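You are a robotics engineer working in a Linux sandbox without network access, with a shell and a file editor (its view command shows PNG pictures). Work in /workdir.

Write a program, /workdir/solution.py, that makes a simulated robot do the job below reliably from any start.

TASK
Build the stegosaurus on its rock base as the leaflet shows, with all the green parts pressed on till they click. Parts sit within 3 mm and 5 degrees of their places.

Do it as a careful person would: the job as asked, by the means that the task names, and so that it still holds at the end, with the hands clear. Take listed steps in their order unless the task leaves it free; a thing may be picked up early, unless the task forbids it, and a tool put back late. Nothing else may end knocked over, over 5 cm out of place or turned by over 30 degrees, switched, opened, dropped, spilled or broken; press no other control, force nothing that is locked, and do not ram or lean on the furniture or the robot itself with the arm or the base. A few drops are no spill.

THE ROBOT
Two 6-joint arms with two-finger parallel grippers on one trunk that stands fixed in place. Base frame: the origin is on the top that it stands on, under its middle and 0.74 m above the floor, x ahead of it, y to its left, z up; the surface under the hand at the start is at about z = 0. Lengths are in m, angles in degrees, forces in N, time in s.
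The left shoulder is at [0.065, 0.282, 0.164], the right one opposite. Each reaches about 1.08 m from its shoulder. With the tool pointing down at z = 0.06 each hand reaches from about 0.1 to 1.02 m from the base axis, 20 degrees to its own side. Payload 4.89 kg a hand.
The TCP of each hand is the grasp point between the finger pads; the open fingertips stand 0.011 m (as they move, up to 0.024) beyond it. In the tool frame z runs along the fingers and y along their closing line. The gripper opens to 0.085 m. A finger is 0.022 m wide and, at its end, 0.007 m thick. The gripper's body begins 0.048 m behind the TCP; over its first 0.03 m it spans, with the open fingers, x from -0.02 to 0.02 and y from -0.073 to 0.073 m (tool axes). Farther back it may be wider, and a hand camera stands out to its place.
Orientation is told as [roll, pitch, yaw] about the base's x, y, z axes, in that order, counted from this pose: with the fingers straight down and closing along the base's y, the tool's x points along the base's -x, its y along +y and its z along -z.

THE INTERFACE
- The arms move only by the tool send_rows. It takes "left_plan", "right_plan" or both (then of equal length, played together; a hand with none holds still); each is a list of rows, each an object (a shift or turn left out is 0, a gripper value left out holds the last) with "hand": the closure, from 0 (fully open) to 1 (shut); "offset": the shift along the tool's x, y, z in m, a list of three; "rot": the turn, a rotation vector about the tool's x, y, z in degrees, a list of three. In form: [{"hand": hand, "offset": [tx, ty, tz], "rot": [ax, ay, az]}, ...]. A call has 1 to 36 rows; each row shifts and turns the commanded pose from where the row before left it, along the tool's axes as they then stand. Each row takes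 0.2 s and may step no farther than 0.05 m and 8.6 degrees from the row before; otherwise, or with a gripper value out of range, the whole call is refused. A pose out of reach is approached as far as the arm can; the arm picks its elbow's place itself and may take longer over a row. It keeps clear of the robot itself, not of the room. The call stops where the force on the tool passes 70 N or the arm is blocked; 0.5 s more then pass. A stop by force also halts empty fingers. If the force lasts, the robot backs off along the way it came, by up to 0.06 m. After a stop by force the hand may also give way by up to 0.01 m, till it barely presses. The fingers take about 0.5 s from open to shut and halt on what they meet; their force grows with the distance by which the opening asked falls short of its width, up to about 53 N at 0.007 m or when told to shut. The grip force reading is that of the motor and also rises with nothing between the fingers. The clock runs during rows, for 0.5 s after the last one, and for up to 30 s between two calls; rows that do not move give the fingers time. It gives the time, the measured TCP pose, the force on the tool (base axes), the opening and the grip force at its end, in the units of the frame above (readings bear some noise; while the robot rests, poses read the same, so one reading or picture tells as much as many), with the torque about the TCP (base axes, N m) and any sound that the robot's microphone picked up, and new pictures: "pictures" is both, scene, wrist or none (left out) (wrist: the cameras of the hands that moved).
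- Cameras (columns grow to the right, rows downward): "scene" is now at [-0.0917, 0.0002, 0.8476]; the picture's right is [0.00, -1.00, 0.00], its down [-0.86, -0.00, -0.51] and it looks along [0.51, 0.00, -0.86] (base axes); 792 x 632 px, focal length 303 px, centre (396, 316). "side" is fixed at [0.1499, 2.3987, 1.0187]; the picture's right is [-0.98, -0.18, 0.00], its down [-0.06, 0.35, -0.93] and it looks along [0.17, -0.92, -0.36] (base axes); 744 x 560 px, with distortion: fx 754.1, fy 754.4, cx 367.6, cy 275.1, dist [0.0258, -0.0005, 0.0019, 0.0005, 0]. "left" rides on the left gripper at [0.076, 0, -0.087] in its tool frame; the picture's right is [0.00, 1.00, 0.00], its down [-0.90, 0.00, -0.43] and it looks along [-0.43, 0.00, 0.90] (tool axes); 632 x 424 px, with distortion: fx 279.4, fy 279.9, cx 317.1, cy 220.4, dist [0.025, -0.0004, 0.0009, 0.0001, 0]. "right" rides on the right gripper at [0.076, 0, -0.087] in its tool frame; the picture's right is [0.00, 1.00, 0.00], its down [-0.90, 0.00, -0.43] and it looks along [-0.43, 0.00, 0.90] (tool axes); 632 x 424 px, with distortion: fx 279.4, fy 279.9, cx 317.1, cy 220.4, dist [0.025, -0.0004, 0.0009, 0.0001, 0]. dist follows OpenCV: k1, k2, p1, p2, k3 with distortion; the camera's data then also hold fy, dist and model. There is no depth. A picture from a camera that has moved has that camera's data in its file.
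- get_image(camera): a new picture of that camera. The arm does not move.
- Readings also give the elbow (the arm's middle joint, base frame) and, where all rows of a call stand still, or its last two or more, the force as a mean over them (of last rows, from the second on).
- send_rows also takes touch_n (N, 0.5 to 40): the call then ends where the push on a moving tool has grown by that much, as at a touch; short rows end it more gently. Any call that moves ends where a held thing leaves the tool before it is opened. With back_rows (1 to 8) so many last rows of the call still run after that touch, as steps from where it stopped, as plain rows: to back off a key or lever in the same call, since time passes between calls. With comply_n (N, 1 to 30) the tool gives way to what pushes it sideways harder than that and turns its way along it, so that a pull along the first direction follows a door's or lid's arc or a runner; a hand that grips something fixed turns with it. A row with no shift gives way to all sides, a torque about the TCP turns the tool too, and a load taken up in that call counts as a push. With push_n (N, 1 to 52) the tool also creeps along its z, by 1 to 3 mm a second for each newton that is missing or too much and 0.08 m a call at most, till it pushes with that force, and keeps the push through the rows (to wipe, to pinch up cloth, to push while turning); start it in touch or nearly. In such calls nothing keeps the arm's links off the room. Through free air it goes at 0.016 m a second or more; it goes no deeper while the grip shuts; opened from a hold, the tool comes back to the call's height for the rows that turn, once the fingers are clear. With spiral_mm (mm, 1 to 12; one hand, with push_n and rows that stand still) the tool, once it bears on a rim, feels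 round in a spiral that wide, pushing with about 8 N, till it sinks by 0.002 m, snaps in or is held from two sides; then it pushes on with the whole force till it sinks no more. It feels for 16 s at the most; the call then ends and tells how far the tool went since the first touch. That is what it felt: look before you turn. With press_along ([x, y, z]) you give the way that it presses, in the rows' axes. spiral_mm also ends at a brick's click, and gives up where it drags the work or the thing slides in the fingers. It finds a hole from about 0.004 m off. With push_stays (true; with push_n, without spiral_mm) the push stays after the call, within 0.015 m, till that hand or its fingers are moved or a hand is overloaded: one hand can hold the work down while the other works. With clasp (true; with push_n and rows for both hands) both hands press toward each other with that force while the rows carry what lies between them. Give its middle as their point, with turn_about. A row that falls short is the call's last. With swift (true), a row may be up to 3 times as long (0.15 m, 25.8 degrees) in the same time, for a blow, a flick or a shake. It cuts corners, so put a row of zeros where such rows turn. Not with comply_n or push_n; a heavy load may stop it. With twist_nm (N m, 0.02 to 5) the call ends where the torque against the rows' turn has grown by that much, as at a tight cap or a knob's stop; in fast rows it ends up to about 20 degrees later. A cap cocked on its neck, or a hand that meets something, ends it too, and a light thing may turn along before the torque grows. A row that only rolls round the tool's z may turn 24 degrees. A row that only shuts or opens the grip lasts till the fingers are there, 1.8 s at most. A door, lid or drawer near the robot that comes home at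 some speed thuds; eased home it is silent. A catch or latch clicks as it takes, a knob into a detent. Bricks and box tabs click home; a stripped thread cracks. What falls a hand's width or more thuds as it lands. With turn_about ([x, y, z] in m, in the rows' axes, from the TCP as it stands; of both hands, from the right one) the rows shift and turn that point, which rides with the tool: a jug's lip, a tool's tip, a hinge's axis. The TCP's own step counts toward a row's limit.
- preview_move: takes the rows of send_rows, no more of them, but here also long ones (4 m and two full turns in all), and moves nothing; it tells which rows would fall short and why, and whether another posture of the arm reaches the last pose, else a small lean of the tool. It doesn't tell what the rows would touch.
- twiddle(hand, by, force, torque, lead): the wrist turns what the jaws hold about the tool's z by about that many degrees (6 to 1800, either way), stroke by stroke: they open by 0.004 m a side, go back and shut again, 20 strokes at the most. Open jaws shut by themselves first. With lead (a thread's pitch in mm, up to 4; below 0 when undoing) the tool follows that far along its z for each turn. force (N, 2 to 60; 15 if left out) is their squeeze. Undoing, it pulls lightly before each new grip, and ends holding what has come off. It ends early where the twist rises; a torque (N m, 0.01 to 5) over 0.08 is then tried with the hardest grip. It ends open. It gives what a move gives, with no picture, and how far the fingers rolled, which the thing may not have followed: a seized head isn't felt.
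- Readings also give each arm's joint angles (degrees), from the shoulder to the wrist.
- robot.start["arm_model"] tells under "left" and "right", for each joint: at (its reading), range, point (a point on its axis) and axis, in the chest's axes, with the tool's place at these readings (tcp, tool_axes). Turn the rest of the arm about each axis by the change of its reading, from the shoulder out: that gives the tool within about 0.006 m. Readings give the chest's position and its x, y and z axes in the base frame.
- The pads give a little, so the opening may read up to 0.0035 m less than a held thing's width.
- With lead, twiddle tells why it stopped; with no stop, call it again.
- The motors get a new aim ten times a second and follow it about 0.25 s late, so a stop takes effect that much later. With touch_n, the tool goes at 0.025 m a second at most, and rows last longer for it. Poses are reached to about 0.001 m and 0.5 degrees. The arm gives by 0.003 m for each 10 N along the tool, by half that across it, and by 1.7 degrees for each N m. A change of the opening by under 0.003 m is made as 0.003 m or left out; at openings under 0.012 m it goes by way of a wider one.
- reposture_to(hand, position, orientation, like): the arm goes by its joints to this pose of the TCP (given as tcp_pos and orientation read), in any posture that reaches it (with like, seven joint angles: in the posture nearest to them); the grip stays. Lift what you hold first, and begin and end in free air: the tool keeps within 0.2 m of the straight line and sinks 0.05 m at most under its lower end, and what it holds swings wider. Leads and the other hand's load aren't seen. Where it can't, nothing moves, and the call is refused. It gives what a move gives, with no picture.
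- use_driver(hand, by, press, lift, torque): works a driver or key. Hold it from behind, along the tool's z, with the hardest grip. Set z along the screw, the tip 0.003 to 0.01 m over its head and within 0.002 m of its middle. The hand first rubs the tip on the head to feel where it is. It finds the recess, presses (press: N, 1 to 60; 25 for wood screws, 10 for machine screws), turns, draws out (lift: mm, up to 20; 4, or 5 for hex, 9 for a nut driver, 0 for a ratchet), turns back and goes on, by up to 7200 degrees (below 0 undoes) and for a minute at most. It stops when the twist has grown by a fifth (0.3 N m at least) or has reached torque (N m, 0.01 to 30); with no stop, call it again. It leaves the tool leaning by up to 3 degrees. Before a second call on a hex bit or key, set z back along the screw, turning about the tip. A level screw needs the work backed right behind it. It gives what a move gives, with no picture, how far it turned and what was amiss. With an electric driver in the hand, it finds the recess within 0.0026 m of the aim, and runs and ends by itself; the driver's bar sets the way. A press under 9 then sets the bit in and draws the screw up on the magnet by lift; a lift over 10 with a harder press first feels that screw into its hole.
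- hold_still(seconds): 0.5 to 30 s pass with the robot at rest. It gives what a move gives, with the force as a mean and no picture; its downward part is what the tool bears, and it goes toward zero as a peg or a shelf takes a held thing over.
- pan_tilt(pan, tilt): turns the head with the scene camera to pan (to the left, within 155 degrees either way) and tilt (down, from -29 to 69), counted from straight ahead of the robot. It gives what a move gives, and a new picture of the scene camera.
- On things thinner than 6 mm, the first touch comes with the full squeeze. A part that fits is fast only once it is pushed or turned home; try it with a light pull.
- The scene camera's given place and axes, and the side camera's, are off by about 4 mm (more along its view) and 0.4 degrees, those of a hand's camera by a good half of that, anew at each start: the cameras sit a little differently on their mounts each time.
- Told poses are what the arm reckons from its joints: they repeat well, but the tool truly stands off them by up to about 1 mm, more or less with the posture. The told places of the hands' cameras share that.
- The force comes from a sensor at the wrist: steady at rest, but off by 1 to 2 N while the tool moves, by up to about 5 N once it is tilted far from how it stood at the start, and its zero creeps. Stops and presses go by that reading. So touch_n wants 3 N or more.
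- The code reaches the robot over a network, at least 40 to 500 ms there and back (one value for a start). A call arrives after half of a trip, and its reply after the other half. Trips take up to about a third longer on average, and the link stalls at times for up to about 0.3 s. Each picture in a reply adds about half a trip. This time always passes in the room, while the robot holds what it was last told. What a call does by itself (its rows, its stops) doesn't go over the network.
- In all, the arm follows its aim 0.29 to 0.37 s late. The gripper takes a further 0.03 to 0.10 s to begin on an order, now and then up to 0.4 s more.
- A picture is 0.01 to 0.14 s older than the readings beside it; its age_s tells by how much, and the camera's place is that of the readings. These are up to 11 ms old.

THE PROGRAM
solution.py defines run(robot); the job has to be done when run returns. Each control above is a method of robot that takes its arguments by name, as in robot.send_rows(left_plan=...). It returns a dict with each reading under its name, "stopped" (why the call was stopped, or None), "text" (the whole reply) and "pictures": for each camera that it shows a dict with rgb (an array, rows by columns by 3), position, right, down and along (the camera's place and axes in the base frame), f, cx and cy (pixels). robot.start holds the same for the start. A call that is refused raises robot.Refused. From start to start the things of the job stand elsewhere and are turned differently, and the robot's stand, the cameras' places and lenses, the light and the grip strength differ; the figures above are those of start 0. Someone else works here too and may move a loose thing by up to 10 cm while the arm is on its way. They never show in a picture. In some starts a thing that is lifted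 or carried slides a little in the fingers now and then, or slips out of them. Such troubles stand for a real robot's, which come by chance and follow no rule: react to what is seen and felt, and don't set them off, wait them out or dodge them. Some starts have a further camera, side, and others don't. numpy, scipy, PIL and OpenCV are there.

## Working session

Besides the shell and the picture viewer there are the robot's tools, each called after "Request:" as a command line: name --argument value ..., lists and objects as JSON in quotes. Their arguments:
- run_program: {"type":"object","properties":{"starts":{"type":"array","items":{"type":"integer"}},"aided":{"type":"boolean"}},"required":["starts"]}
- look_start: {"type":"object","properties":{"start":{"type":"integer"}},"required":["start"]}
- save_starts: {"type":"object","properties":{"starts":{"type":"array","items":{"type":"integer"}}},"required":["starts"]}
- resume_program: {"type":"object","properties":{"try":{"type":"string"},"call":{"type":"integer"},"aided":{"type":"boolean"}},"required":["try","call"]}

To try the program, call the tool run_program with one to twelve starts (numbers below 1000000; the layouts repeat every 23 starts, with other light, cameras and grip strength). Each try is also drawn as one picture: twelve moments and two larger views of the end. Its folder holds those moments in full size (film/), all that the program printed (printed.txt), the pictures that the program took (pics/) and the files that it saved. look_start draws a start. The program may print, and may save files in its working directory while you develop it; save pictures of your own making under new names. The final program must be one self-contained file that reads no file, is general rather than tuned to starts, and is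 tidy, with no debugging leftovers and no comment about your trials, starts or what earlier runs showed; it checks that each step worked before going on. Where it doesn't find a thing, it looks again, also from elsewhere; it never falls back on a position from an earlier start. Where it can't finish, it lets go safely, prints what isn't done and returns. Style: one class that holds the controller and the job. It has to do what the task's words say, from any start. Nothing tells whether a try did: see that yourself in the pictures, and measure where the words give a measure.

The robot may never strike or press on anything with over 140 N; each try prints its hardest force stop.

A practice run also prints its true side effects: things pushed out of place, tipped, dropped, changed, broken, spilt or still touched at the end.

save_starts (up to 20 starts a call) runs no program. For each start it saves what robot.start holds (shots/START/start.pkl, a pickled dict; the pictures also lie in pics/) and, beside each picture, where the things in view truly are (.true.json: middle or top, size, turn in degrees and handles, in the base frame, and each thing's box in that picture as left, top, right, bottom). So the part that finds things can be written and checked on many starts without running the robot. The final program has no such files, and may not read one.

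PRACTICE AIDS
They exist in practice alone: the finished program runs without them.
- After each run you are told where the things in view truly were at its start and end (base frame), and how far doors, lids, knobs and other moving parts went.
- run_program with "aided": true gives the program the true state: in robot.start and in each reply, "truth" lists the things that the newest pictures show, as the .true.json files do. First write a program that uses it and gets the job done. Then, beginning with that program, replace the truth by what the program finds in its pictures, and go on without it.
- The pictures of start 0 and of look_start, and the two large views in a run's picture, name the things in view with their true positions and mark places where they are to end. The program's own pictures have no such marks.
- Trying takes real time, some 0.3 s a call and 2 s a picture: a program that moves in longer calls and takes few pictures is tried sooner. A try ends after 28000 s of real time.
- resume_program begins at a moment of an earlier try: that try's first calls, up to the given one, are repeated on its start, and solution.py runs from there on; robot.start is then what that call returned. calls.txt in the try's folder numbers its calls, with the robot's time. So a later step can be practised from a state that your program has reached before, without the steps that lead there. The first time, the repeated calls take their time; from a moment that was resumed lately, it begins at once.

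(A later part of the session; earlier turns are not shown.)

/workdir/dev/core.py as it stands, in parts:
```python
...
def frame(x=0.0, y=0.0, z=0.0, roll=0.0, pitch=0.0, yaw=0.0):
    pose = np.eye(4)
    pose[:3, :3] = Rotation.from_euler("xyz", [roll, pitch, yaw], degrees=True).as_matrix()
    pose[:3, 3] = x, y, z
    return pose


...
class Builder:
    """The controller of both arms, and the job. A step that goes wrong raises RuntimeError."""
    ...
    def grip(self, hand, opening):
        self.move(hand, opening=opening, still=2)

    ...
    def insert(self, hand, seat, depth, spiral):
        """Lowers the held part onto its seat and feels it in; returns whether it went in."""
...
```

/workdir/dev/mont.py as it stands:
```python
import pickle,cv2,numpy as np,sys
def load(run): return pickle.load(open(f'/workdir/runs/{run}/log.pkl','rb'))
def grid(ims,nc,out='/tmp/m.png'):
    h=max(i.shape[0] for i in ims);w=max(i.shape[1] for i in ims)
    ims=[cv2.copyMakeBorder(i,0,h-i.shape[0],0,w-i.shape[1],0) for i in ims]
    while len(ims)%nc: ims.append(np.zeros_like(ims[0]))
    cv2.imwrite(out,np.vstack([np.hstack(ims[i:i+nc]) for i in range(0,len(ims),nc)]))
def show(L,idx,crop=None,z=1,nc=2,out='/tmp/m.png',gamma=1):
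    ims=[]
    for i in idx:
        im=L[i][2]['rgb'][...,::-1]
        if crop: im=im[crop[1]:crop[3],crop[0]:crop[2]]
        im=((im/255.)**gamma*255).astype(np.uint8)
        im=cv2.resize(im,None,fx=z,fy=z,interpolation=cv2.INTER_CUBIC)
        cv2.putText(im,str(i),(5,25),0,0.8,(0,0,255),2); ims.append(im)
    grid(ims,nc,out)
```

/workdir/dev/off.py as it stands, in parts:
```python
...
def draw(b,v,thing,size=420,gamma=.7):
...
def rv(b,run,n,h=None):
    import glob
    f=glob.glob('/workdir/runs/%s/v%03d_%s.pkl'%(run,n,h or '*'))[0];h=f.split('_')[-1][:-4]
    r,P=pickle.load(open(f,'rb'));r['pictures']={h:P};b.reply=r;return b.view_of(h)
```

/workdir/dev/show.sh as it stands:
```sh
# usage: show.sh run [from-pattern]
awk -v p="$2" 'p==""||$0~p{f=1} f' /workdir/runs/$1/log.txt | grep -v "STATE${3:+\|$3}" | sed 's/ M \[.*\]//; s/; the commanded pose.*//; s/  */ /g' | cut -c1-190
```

Request:
run_program --starts '[7,12,0,8]'

```text
start 7: the program ran to its end; ended at 95 s after 50 calls; force stops 0; side effects: none; picture: runs/021_start7/film.png
truly, at the start (base frame, m): rock base middle [0.501, -0.064, 0.011], turned 71.0 degrees; model belly middle [0.544, -0.383, 0.016], turned 89.0 degrees; red back plate middle [0.554, 0.318, 0.03], turned 113.0 degrees; orange back plate middle [0.539, 0.202, 0.026], turned 113.0 degrees; orange back plate middle [0.479, 0.34, 0.026], turned 113.0 degrees; yellow back plate middle [0.574, 0.272, 0.023], turned 113.0 degrees; pink back plate middle [0.499, 0.294, 0.02], turned 113.0 degrees; yellow back plate middle [0.519, 0.248, 0.023], turned 113.0 degrees; pink back plate middle [0.534, 0.364, 0.02], turned 113.0 degrees; tail spike middle [0.459, 0.386, 0.024], turned 113.0 degrees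; tail spike middle [0.514, 0.41, 0.024], turned 113.0 degrees; title plaque middle [0.594, 0.226, 0.018], turned 113.0 degrees; thin leg middle [0.655, -0.136, 0.022], turned 81.0 degrees; thin leg middle [0.64, -0.25, 0.022], turned 99.0 degrees; thick leg middle [0.629, -0.321, 0.022], turned 98.0 degrees; thick leg middle [0.616, -0.423, 0.022], turned 117.0 degrees
truly, at the end (base frame, m): rock base middle [0.501, -0.064, 0.011], turned 71.0 degrees; model belly middle [0.544, -0.383, 0.016], turned 89.0 degrees; red back plate middle [0.554, 0.318, 0.03], turned 113.0 degrees; orange back plate middle [0.539, 0.202, 0.026], turned 113.0 degrees; orange back plate middle [0.479, 0.34, 0.026], turned 113.0 degrees; yellow back plate middle [0.574, 0.272, 0.023], turned 113.0 degrees; pink back plate middle [0.499, 0.294, 0.02], turned 113.0 degrees; yellow back plate middle [0.519, 0.248, 0.023], turned 113.0 degrees; pink back plate middle [0.534, 0.364, 0.02], turned 113.0 degrees; tail spike middle [0.459, 0.386, 0.024], turned 113.0 degrees; tail spike middle [0.514, 0.41, 0.024], turned 113.0 degrees; title plaque middle [0.594, 0.226, 0.018], turned 113.0 degrees; thin leg middle [0.655, -0.136, 0.022], turned 81.0 degrees; thin leg middle [0.64, -0.25, 0.022], turned 99.0 degrees; thick leg middle [0.629, -0.321, 0.022], turned 98.0 degrees; thick leg middle [0.616, -0.423, 0.022], turned 117.0 degrees
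Stopped: the right camera could not be calibrated
Not fitted: plaque, first front leg, second front leg, first hind leg, second hind leg, belly, back, neck, tail, head, front orange plate, red plate, hind orange plate, pink neck plate, yellow neck plate, yellow tail plate, pink tail plate, inner spike, outer spike
real 92 s

start 12: the program ran to its end; ended at 726 s after 367 calls; force stops 0; side effects: none; picture: runs/021_start12/film.png
truly, at the start (base frame, m): rock base middle [0.471, -0.081, 0.011], turned 101.0 degrees; model belly middle [0.537, -0.325, 0.016], turned 94.0 degrees; red back plate middle [0.572, 0.256, 0.03], turned 108.0 degrees; orange back plate middle [0.545, 0.143, 0.026], turned 108.0 degrees; orange back plate middle [0.499, 0.286, 0.026], turned 108.0 degrees; yellow back plate middle [0.587, 0.208, 0.023], turned 108.0 degrees; pink back plate middle [0.514, 0.238, 0.02], turned 108.0 degrees; yellow back plate middle [0.53, 0.19, 0.023], turned 108.0 degrees; pink back plate middle [0.557, 0.304, 0.02], turned 108.0 degrees; tail spike middle [0.484, 0.333, 0.024], turned 108.0 degrees; tail spike middle [0.541, 0.351, 0.024], turned 108.0 degrees; title plaque middle [0.602, 0.161, 0.018], turned 108.0 degrees; thin leg middle [0.593, -0.143, 0.022], turned 62.0 degrees; thin leg middle [0.596, -0.31, 0.022], turned 89.0 degrees; thick leg middle [0.648, -0.316, 0.022], turned 118.0 degrees; thick leg middle [0.474, -0.416, 0.022], turned 79.0 degrees
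truly, at the end (base frame, m): rock base middle [0.473, -0.082, 0.011], turned 101.0 degrees; model belly middle [0.472, -0.083, 0.066], turned 101.0 degrees; red back plate middle [0.572, 0.256, 0.03], turned 108.0 degrees; orange back plate middle [0.545, 0.143, 0.026], turned 108.0 degrees; orange back plate middle [0.499, 0.286, 0.026], turned 108.0 degrees; yellow back plate middle [0.587, 0.208, 0.023], turned 108.0 degrees; pink back plate middle [0.514, 0.238, 0.02], turned 108.0 degrees; yellow back plate middle [0.53, 0.19, 0.023], turned 108.0 degrees; pink back plate middle [0.557, 0.304, 0.02], turned 108.0 degrees; tail spike middle [0.484, 0.333, 0.024], turned 108.0 degrees; tail spike middle [0.541, 0.351, 0.024], turned 108.0 degrees; title plaque middle [0.517, -0.075, 0.019], turned 100.0 degrees; thin leg middle [0.493, -0.125, 0.036], turned 101.0 degrees; thin leg middle [0.466, -0.13, 0.036], turned 101.0 degrees; thick leg middle [0.444, -0.042, 0.036], turned 101.0 degrees; thick leg middle [0.482, -0.035, 0.036], turned 100.0 degrees
No click was heard from the neck.
head, attempt 1: the head does not sit on its seat
head, attempt 2: no standing head is to be seen
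head, attempt 3: no standing head is to be seen
head, attempt 4: no standing head is to be seen
Stopped: the head could not be fitted
Not fitted: head, front orange plate, red plate, hind orange plate, pink neck plate, yellow neck plate, yellow tail plate, pink tail plate, inner spike, outer spike
real 1089 s

start 0: the program ran to its end; ended at 804 s after 453 calls; force stops 0; side effects: none; picture: runs/021_start0/film.png
truly, at the start (base frame, m): rock base middle [0.516, -0.071, 0.011], turned 69.0 degrees; model belly middle [0.529, -0.34, 0.016], turned 89.0 degrees; red back plate middle [0.563, 0.315, 0.03], turned 100.0 degrees; orange back plate middle [0.521, 0.206, 0.026], turned 100.0 degrees; orange back plate middle [0.496, 0.354, 0.026], turned 100.0 degrees; yellow back plate middle [0.572, 0.266, 0.023], turned 100.0 degrees; pink back plate middle [0.504, 0.305, 0.02], turned 100.0 degrees; yellow back plate middle [0.512, 0.256, 0.023], turned 100.0 degrees; pink back plate middle [0.555, 0.364, 0.02], turned 100.0 degrees; tail spike middle [0.487, 0.404, 0.024], turned 100.0 degrees; tail spike middle [0.547, 0.413, 0.024], turned 100.0 degrees; title plaque middle [0.58, 0.216, 0.018], turned 100.0 degrees; thin leg middle [0.652, -0.187, 0.022], turned 89.0 degrees; thin leg middle [0.589, -0.277, 0.022], turned 115.0 degrees; thick leg middle [0.642, -0.277, 0.022], turned 88.0 degrees; thick leg middle [0.51, -0.467, 0.022], turned 90.0 degrees
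truly, at the end (base frame, m): rock base middle [0.517, -0.072, 0.011], turned 69.0 degrees; model belly middle [0.514, -0.072, 0.066], turned 69.0 degrees; red back plate middle [0.514, -0.072, 0.125], turned 68.0 degrees; orange back plate middle [0.528, -0.037, 0.118], turned 68.0 degrees; orange back plate middle [0.5, -0.108, 0.118], turned 68.0 degrees; yellow back plate middle [0.546, 0.009, 0.106], turned 69.0 degrees; pink back plate middle [0.474, -0.175, 0.099], turned 68.0 degrees; yellow back plate middle [0.484, -0.15, 0.105], turned 68.0 degrees; pink back plate middle [0.557, 0.037, 0.101], turned 68.0 degrees; tail spike middle [0.578, 0.091, 0.099], turned 69.0 degrees; tail spike middle [0.568, 0.065, 0.101], turned 69.0 degrees; title plaque middle [0.558, -0.089, 0.019], turned 69.0 degrees; thin leg middle [0.511, -0.119, 0.036], turned 68.0 degrees; thin leg middle [0.486, -0.109, 0.036], turned 68.0 degrees; thick leg middle [0.549, -0.037, 0.036], turned 68.0 degrees; thick leg middle [0.514, -0.023, 0.036], turned 69.0 degrees
The stegosaurus is built.
real 1499 s

start 8: the program ran to its end; ended at 45 s after 26 calls; force stops 0; side effects: none; picture: runs/021_start8/film.png
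truly, at the start (base frame, m): rock base middle [0.457, -0.031, 0.011], turned 103.0 degrees; model belly middle [0.521, -0.32, 0.016], turned 97.0 degrees; red back plate middle [0.546, 0.286, 0.03], turned 68.0 degrees; orange back plate middle [0.452, 0.216, 0.026], turned 68.0 degrees; orange back plate middle [0.509, 0.355, 0.026], turned 68.0 degrees; yellow back plate middle [0.527, 0.239, 0.023], turned 68.0 degrees; pink back plate middle [0.49, 0.309, 0.02], turned 68.0 degrees; yellow back plate middle [0.471, 0.262, 0.023], turned 68.0 degrees; pink back plate middle [0.565, 0.332, 0.02], turned 68.0 degrees; tail spike middle [0.528, 0.401, 0.024], turned 68.0 degrees; tail spike middle [0.584, 0.378, 0.024], turned 68.0 degrees; title plaque middle [0.508, 0.193, 0.018], turned 68.0 degrees; thin leg middle [0.599, -0.261, 0.022], turned 117.0 degrees; thin leg middle [0.619, -0.379, 0.022], turned 126.0 degrees; thick leg middle [0.648, -0.316, 0.022], turned 83.0 degrees; thick leg middle [0.649, -0.436, 0.022], turned 58.0 degrees
truly, at the end (base frame, m): rock base middle [0.457, -0.031, 0.011], turned 103.0 degrees; model belly middle [0.521, -0.32, 0.016], turned 97.0 degrees; red back plate middle [0.546, 0.286, 0.03], turned 68.0 degrees; orange back plate middle [0.452, 0.216, 0.026], turned 68.0 degrees; orange back plate middle [0.509, 0.355, 0.026], turned 68.0 degrees; yellow back plate middle [0.527, 0.239, 0.023], turned 68.0 degrees; pink back plate middle [0.49, 0.309, 0.02], turned 68.0 degrees; yellow back plate middle [0.471, 0.262, 0.023], turned 68.0 degrees; pink back plate middle [0.565, 0.332, 0.02], turned 68.0 degrees; tail spike middle [0.528, 0.401, 0.024], turned 68.0 degrees; tail spike middle [0.584, 0.378, 0.024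], turned 68.0 degrees; title plaque middle [0.508, 0.193, 0.018], turned 68.0 degrees; thin leg middle [0.599, -0.261, 0.022], turned 117.0 degrees; thin leg middle [0.619, -0.379, 0.022], turned 126.0 degrees; thick leg middle [0.648, -0.316, 0.022], turned 83.0 degrees; thick leg middle [0.649, -0.436, 0.022], turned 58.0 degrees
Stopped: the right camera could not be calibrated
Not fitted: plaque, first front leg, second front leg, first hind leg, second hind leg, belly, back, neck, tail, head, front orange plate, red plate, hind orange plate, pink neck plate, yellow neck plate, yellow tail plate, pink tail plate, inner spike, outer spike
real 53 s
```

```bash
cd /workdir; sh dev/show.sh 021_start8 | cut -c1-150 | head -40; echo; sh dev/show.sh 021_start7 | cut -c1-150| head -30
```

```text
[4 4] fit rack 0.67 [515.63 291.27 -0.83 0.09 0. 68. ] d [ 1.41 -0.1 -0.83 0.09 0. -0. ] 
[4 4] fit base 0.87 [452.81 -30.73 0.56 -0.24 0.04 103.18] d [-0.18 2.3 0.56 -0.24 0.04 -0.82] 
[4 4] stock tail [381. 160. 93.] 0.89 r410
[4 4] stock tail [381. 160. 93.] 0.89 r410; thick leg [ 646. -315. 86.] 0.83 r473; thin leg [ 616. -379. 130.] 0.85 r474; thin leg [ 597. -260. 121.] 
[6 10] stock tail [381. 160. 93.] 0.89 r410; thick leg [ 646. -315. 86.] 0.83 r473; thin leg [ 616. -379. 130.] 0.85 r474; thin leg [ 597. -260. 121.]
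[10 15] fit base 0.35 [453.12 -30.89 1.02 -0.41 0.22 103.81] d [-0.23 -0.27 0.45 -0.17 0.18 0.64] 
[10 15] fit base 0.24 [452.81 -28.28 0.68 0.31 -0.01 -75.67] d [-0.55 0.56 0.12 0.07 0.03 1.15] 
[12 19] fit base 0.85 [452.77 -30.69 0.51 -0.21 0.07 103.22] d [-0.13 2.34 0.51 -0.21 0.07 -0.78] 
[14 25] fit base 0.35 [453.07 -30.92 1.04 -0.37 0.28 103.8 ] d [-0.29 -0.24 0.53 -0.15 0.21 0.57] 
[14 25] fit base 0.22 [452.38 -28.32 0.48 0.3 -0.08 -75.79] d [-0.56 0.16 -0.03 0.09 -0.01 0.98] 
[16 29] fit base 0.86 [452.25 -30.81 0.36 -0.21 0.01 103.32] d [-1.33 -1.99 0.36 -0.21 0.01 -0.68] 
[18 34] fit base 0.36 [452.8 -31.25 1.15 -0.34 0.2 103.65] d [-0.56 -0.44 0.79 -0.13 0.18 0.32] 
[18 34] fit base 0.20 [452.19 -28.57 0.48 0.29 -0.08 -75.75] d [-0.35 0.45 0.12 0.07 -0.07 0.93] 
[20 38] fit base 0.86 [452.78 -30.59 0.43 -0.08 -0.06 103.16] d [-0.04 2.29 0.43 -0.08 -0.06 -0.84] 
Stopped: the right camera could not be calibrated
Not fitted: plaque, first front leg, second front leg, first hind leg, second hind leg, belly, back, neck, tail, head, front orange plate, red plate, 
real 53 s

[4 5] fit rack 0.91 [527.91 307.93 -1.77 0.06 -0.01 113.22] d [ 1.63 -3.8 -1.77 0.06 -0.01 1.22] 
[4 5] fit base 0.92 [501.21 -60.49 -0.24 -0.02 -0.06 71.18] d [-0.09 -1.3 -0.24 -0.02 -0.06 -0.82] 
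[4 5] stock thin leg [ 653. -128. 82.] 0.96 r596; tail [310. 194. 93.] 0.90 r423
[4 5] stock tail [310. 194. 93.] 0.90 r423; thin leg [ 657. -133. 77.] 0.84 r485; thin leg [ 642. -247. 99.] 0.89 r465; thick leg [ 631. -317. 99.] 0.
[6 11] stock tail [310. 194. 93.] 0.90 r423; thin leg [ 642. -247. 99.] 0.89 r465; thick leg [ 631. -317. 99.] 0.92 r466; head [ 424. -432. 64.] 0.86 
[6 11] SLIDE [265. -93. 0. 0. 0. 93.] [263.43 -63.04 0. 0. 0. 93. ]
[23 42] fit base 0.45 [501.67 -64.03 -0.09 0.11 0.1 72.25] d [-3.21 -1.58 0.15 0.13 0.16 1.07] 
[23 42] fit base 0.20 [ 504.18 -58.41 1.1 0.01 -0.24 -106.85] d [-1.09 2.14 1.33 -0.01 -0.3 1.97] 
[25 47] fit base 0.93 [501.49 -60.33 -0.1 -0.01 -0.09 71.14] d [ 0.14 -1.52 -0.1 -0.01 -0.09 -0.86] 
[27 52] fit base 0.48 [501.37 -63.87 0.25 0.13 0.07 72.35] d [-3.38 -1.03 0.35 0.14 0.16 1.21] 
[27 52] fit base 0.21 [ 504.05 -58.68 1.04 -0. -0.12 -106.57] d [-0.56 1.89 1.14 -0.02 -0.21 2.29] 
[29 57] fit base 0.92 [501.27 -60.1 0.15 -0.04 -0.19 71.22] d [ 0.3 -1.24 0.15 -0.04 -0.19 -0.78] 
[31 62] fit base 0.40 [501.23 -63.07 0.82 0.04 -0.05 72.66] d [-2.83 -0.92 0.68 0.08 0.13 1.44] 
[31 62] fit base 0.23 [ 504.02 -58.34 1.09 0.06 -0. -106.46] d [-0.71 2.04 0.93 0.02 -0.19 2.32] 
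[33 67] fit base 0.92 [501.13 -60.26 -0.15 -0.02 -0.11 71.2 ] d [ 0.1 -1.16 -0.15 -0.02 -0.11 -0.8 ] 
Stopped: the right camera could not be calibrated
[39 73] SLIDE [263.43 -63.04 0. 0. 0. 93. ] [265. -93. 0. 0. 0. 93.]
Not fitted: plaque, first front leg, second front leg, first hind leg, second hind leg, belly, back, neck, tail, head, front orange plate, red plate, 
real 92 s
```

```bash
cd /workdir && sh dev/show.sh 021_start12 "===== back" "stock\|agree" | cut -c1-150 | head -90
```

```text
[152 316] ===== back
[155 319] grasp (0, 65) gap 59.5
[156 321] fit back 0.91 [ 431.46 -278.11 0.46 0.13 -0.13 94.53] d [-0.02 -0.01 0.06 0.05 -0.05 -0.02] 
[163 334] fit back held 0.85 [ -0.5 0.08 24.16 179.77 0.08 -179.92] d [-0.29 0.74 -0.02 -0.26 0.15 -0.01] 
[163 334] fit belly 0.81 [468.56 -81.86 51.14 -0.05 0.14 100.79] d [-0.16 0.07 1.14 -0.05 0.14 0.08] 
[166 341] push right 6 [-0.07 -0.25 0.6 -0.13 -0.08 0.23] F [-1.5, 0.2, 6.8] open 50.8
[167 344] push right 26 [ 0.13 -0.52 0.4 -0.23 -0.18 0.13] F [-4.2, 0.2, 26.3] open 50.8
[168 346] push right 1 [ 0.04 -0.13 0.7 -0.03 -0.08 0.23] F [-0.1, 0.5, 0.2] open 50.4
[173 357] push right 8 [469.2 -81.3 136.1 0.1 0. 101. ] F [-1.3, -0.9, 8.6] open 0.0
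[174 360] TEXT right heard: snap
[174 360] push right 30 [469.2 -81.6 135.1 0.1 0. 101. ] F [-6.2, -3.8, 30.1] open 0.0
[175 362] push right 1 [469. -81.6 135.2 0.2 -0.1 101.1] F [-0.1, -0.1, 3.0] open 0.0
[177 365] fit belly 0.67 [468.52 -81.79 50.68 -0.11 -0.01 101.54] d [ 0.08 0.02 -0.46 -0.06 -0.15 0.75] 
[177 365] fit back 0.89 [469.2 -81.83 74.73 0.07 0.35 100.77] d [-0.18 -0.66 0.73 0.07 0.35 -0.77] 
[177 365] ===== neck
[181 373] fit back 0.70 [469.26 -83.03 73.81 0.22 -0.16 101.14] d [-1.36 -0.48 -0.19 0.22 -0.16 -0.41] 
[183 378] push left 8 [460.4 -36.4 128.1 0. -15. -79. ] F [-0.3, 0.4, 6.3] open 0.0
[184 381] push left 25 [460.6 -36.4 128. 0.1 -15.4 -79.1] F [-4.6, 3.6, 25.9] open 0.0
[187 386] grasp (0, 49) gap 17.5
[188 388] fit neck 0.80 [ 253.71 -254.53 0.53 -0.08 -0.08 125.22] d [ 0.27 0.15 -0.23 -0.1 -0.15 -0.15] 
[195 401] fit neck held 0.92 [ -9.1 0.02 26.67 179.57 -0. 179.54] d [-0.16 0.32 0.05 -0.15 0.38 0.44] 
[195 401] fit belly 0.89 [469.67 -82.02 50.13 0.02 0.04 100.69] d [ 0.91 -0.59 0.13 0.02 0.04 -0.45] 
[198 408] push right 6 [-0.05 -0.51 2.03 -0.23 0.1 0.17] F [-0.8, -0.4, 5.2] open 34.4
[199 411] push right 26 [-0.07 -0.58 1.86 -0.24 -0.1 0.27] F [-6.2, -2.8, 25.3] open 34.4
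[200 414] push right 1 [-0.09 -0.51 2.12 -0.23 0.2 0.17] F [0.4, 0.1, -0.1] open 34.4
[205 423] push right 8 [ 483.2 -151.7 125.5 0. -0.1 100.9] F [-0.6, 0.8, 7.9] open 0.0
[206 426] push right 30 [ 483.1 -150.9 124.4 -0.1 -0.8 100.9] F [-6.3, 2.4, 29.3] open 0.0
[207 429] push right 40 [ 483.2 -151. 124.2 -0.2 -0.9 100.9] F [-9.0, 1.5, 39.3] open 0.0
[208 432] push right 51 [ 483.2 -151. 124.2 -0.3 -1. 101. ] F [-9.0, 0.6, 48.9] open 0.0
[209 434] push right 1 [ 483. -151.5 125.9 0.1 0. 100.9] F [0.1, 0.5, 2.4] open 0.0
[211 437] fit belly 0.89 [470.99 -82.77 50.01 0.02 -0. 100.25] d [-0.98 -1.16 -0.12 -0. -0.05 -0.44] 
[211 437] fit neck 0.73 [ 483.62 -151.89 75.16 0.34 -0.54 99.58] d [ 0.74 -0.13 1.16 0.34 -0.54 -0.68] 
No click was heard from the neck.
[211 437] ===== tail
[216 446] fit back 0.75 [469.92 -83.53 74.35 0.24 -0.03 100.52] d [-0.56 1.19 0.35 0.24 -0.03 0.27] 
[218 451] push right 8 [ 479.2 -130.1 127.8 0.3 -15.2 100.5] F [-2.4, -0.8, 8.1] open 0.0
[219 454] push right 25 [ 479.2 -130.2 127.7 0.1 -15.3 100.6] F [-4.4, -1.3, 25.1] open 0.0
[222 458] grasp (0, 49) gap 36.7
[223 460] fit tail 0.73 [402.07 227.86 -0.29 0.06 0. 83.24] d [-0.17 0.2 0.34 -0.03 -0. -0. ] 
[230 473] fit tail held 0.84 [ -9.34 -0.06 26.37 179.68 0.29 -0.16] d [ 0.13 0. 0.5 -0.18 -0.39 0.31] 
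[230 473] fit belly 0.81 [470.44 -83.24 50.32 -0.08 -0.06 100.83] d [ 0.19 -0.56 0.32 -0.08 -0.06 0.31] 
[233 480] push left 6 [-0.56 -0.22 0.88 -0.11 0.01 -0.07] F [-0.7, 0.4, 5.0] open 35.2
[234 483] TEXT left heard: snap
[234 483] push left 26 [-0.33 0.34 -0.15 -0.01 0.41 0.03] F [-5.6, 5.1, 24.1] open 35.2
[235 486] push left 1 [-0.32 0.49 -0.08 0.09 0.21 0.13] F [-0.2, 0.3, -0.2] open 35.2
[238 491] fit belly 0.71 [470.61 -82.5 51.35 -0.02 -0.12 101.29] d [ 0.7 -0.31 1.03 0.06 -0.07 0.46] 
[238 491] fit tail 0.78 [457.25 -13.78 73.91 -0.26 -0.14 100.7 ] d [-0.99 -0.35 -0.09 -0.26 -0.14 -0.59] 
[238 491] ===== head
[243 500] fit back 0.75 [470.64 -84.33 73.14 -0.08 -0.11 101.09] d [-1.8 0.32 -0.86 -0.08 -0.11 -0.2 ] 
[245 505] push left 8 [461.4 -38.7 128.5 0.2 -15.4 -78.9] F [-0.7, 1.2, 8.0] open 0.0
[246 508] push left 50 [461.4 -38.5 128.3 0.4 -15.8 -78.9] F [-9.3, 5.7, 50.2] open 0.0
[249 512] grasp (0, 38) gap 80.3
[250 514] fit head 0.84 [ 390.22 -362.39 0.09 0.33 -0.1 94.83] d [ 0.03 -0.06 -0.09 0.2 -0.08 -0.07] 
[257 526] fit head held 0.78 [ -5.05 0.14 26.71 179.9 0.49 179.82] d [ 0.15 -0.02 0.23 -0.44 -0.69 0.06] 
[257 526] fit neck 0.80 [ 483.71 -152.04 71.48 0.01 -0.65 100.85] d [ 2.04 0.2 -2.52 0.01 -0.65 -0.24] 
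[260 533] push right 6 [-0.3 0.54 -5.02 -0.1 0.01 -0.27] F [1.0, -0.5, 2.8] open 24.0
[261 536] push right 26 [ -0.54 0.94 -43.72 -0. 0.01 -0.17] F [0.3, -0.9, 2.5] open 24.0
[262 538] push right 1 [ -0.79 0.98 -43.93 -0. 0.11 -0.17] F [0.1, -0.3, 1.1] open 24.0
[267 548] push right 8 [ 497.8 -223.8 94.7 -0.3 0.2 101. ] F [0.2, 0.5, 0.1] open 0.0
[268 551] push right 1 [ 497.7 -223.9 91.4 -0.3 0.2 101. ] F [0.3, 0.6, 0.1] open 0.0
[270 554] fit neck 0.09 [ 482.84 -151.35 71.54 0.02 -0.62 100.45] d [ 0.84 0.73 0.05 0. 0.02 -0.4 ] 
[271 556] fit neck 0.16 [ 485.19 -154.51 71.23 -0.01 -0.7 102.13] d [-2.71 -0.99 -0.22 -0.01 -0.06 1.28] 
head, attempt 1: the head does not sit on its seat
[280 574] fit back 0.63 [470.54 -82.35 74.46 0.61 -0.37 101.66] d [-0.07 -0.18 0.46 0.61 -0.37 0.81] 
[282 578] push left 8 [461.2 -36.1 127.9 0. -15.2 -78.3] F [-0.9, 1.6, 8.2] open 0.0
[283 581] push left 50 [461.2 -35.9 127.7 0.1 -15.7 -78.3] F [-9.6, 6.1, 48.1] open 0.0
head, attempt 2: no standing head is to be seen
[304 615] fit back 0.63 [470.26 -81.64 75.17 0.94 -0.97 101.32] d [ 0.76 0.13 0.7 0.33 -0.61 -0.33] 
[306 620] push left 8 [461.5 -35.1 127.7 0.1 -15.3 -78.9] F [-0.9, 1.7, 8.0] open 0.0
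[307 623] push left 50 [461.5 -34.9 127.5 0.3 -15.7 -78.9] F [-9.9, 6.4, 48.2] open 0.0
head, attempt 3: no standing head is to be seen
[328 657] fit back 0.65 [470.62 -81.54 75.15 1.17 -1.41 101.41] d [ 0.02 -0.37 -0.02 0.24 -0.44 0.09] 
[330 662] push left 8 [461.6 -34.7 127.4 -0.3 -15.1 -78.6] F [-1.1, 1.1, 8.1] open 0.0
[331 664] push left 50 [461.5 -34.5 127.2 -0. -15.6 -78.6] F [-10.2, 6.4, 48.3] open 0.0
head, attempt 4: no standing head is to be seen
Stopped: the head could not be fitted
[356 700] SLIDE [290.89 2.99 0. 0. 0. 88. ] [263. 64. 0. 0. 0. 88.]
Not fitted: head, front orange plate, red plate, hind orange plate, pink neck plate, yellow neck plate, yellow tail plate, pink tail plate, inner spik
real 1089 s
```

```bash
cd /workdir
sh dev/show.sh 021_start0 "===== head" "stock\|agree" | cut -c1-150 | head -24; ls runs/021_start8 runs/021_start7; python3 - <<'E'
import sys; sys.path.insert(0,'dev')
from off import *
ims=[]
for run,n,s,pose in (('021_start8',10,8,(453.12,-30.89,1.02,-0.41,0.22,103.81)),('021_start7',23,7,(501.67,-64.03,-0.09,0.11,0.1,72.25))):
    st=pickle.load(open('shots/%d/start.pkl'%s,'rb')); b=Builder(Record(start=st))
    v=rv(b,run,n); t=Record(kind='base',pose=frame(*pose))
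    ims+=[draw(b,v,t,630),np.clip(v.image[...,::-1],0,255).astype(np.uint8)]
grid(ims,2)
E
```

```text
[232 407] ===== head
[237 414] fit back 0.66 [515.29 -70.08 74.73 0.88 -0.26 69.18] d [ 0.86 0.28 0.73 0.88 -0.26 0.49] 
[239 418] push left 8 [ 532.5 -26.4 127.9 -0.2 -15.2 -111.1] F [-0.9, 0.5, 8.4] open 0.0
[240 421] push left 50 [ 532.6 -26.3 127.7 0. -15.5 -111.2] F [-11.9, 5.3, 50.7] open 0.0
[246 425] grasp (-15, 38) gap 165.0
[247 427] fit head 0.78 [ 311.18 -428.73 0.2 0.21 0.03 97.56] d [-0.04 0.08 0.18 0.08 0.02 0.15] 
[254 438] fit head held 0.81 [ -3.15 0.22 30.45 179.48 -15.36 179.97] d [ 0.05 0.25 0.54 -0.55 0.12 0.11] 
[254 438] fit neck 0.83 [ 489.21 -137.6 74.82 -0.04 -0.02 68.26] d [-1.38 0.38 0.82 -0.04 -0.02 -0.92] 
[257 444] push right 6 [-0.26 -0.09 4.93 0.15 -0.24 -0.05] F [-1.6, -0.3, 5.9] open 24.0
[258 451] TEXT right the right tool went since the first touch: [-0.0002, -0.0006, -0.0015] | stopped in row 3 (right hand): it sank and bears again, 
[258 451] spiral right 8 [-0.46 0.03 3.63 0.24 -1.24 -0.43] F [-0.2, 0.9, -0.8] open 24.0
[259 454] TEXT right heard: snap
[259 454] push right 18 [-0.37 -0.17 0.29 0.04 -1.54 -0.28] F [-5.5, 0.9, 17.2] open 24.0
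[260 456] push right 1 [-0.37 0.01 0.43 0.14 -1.24 -0.45] F [-0.5, 1.5, 1.5] open 24.0
[263 460] fit neck 0.84 [ 488.68 -138.81 74.76 -0.05 -0.01 68.42] d [-1.32 0.05 -0.06 -0.01 0.01 0.16] 
[263 460] fit head 0.78 [ 462. -205.9 80.39 0.1 -0.09 67.3 ] d [ 0.79 0.13 1.39 0.1 -0.09 -1.12] 
[263 460] ===== front orange plate
[268 468] fit neck 0.80 [ 489.46 -137.38 73.75 -0.03 0.28 68.1 ] d [ 1.61 -0.2 -1.01 0.02 0.29 -0.32] 
[273 476] fit rack 0.68 [534.27 310.42 0.79 0.44 0.08 99.62] d [ 0.19 0.14 -0.25 0.2 0.02 -0.08] 
[274 476] grasp (0, 19) gap 7.9
[275 480] fit orange plate 0.89 [495.71 354.7 5.47 0.04 -0.1 99.39] d [ 0.08 -0.14 -0.42 0.03 0.01 0.05] 
[282 491] fit orange plate held 0.99 [ -0.35 0.23 39.05 -179.95 -0.22 -0.03] d [-0.41 -0.4 0.08 0. 0.22 0.13] 
[282 491] fit back 0.87 [516. -71.07 74.09 0.05 -0.01 68.17] d [ 0.43 0.1 0.09 0.05 -0.01 0.07] 
[285 499] push left 6 [-0.39 -0.07 0.17 0.05 0.12 -0.05] F [-0.2, -0.1, 5.9] open 4.8
runs/021_start7:
calls.txt
film
film.png
log.txt
pics
printed.txt
solution.py
v000_scene.pkl
v002_left.pkl
v004_right.pkl
v006_right.pkl
v023_right.pkl
v025_right.pkl
v027_right.pkl
v029_right.pkl
v031_right.pkl
v033_right.pkl

runs/021_start8:
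calls.txt
film
film.png
log.txt
pics
printed.txt
solution.py
v000_scene.pkl
v002_left.pkl
v004_right.pkl
v006_right.pkl
v010_right.pkl
v012_right.pkl
v014_right.pkl
v016_right.pkl
v018_right.pkl
v020_right.pkl
```

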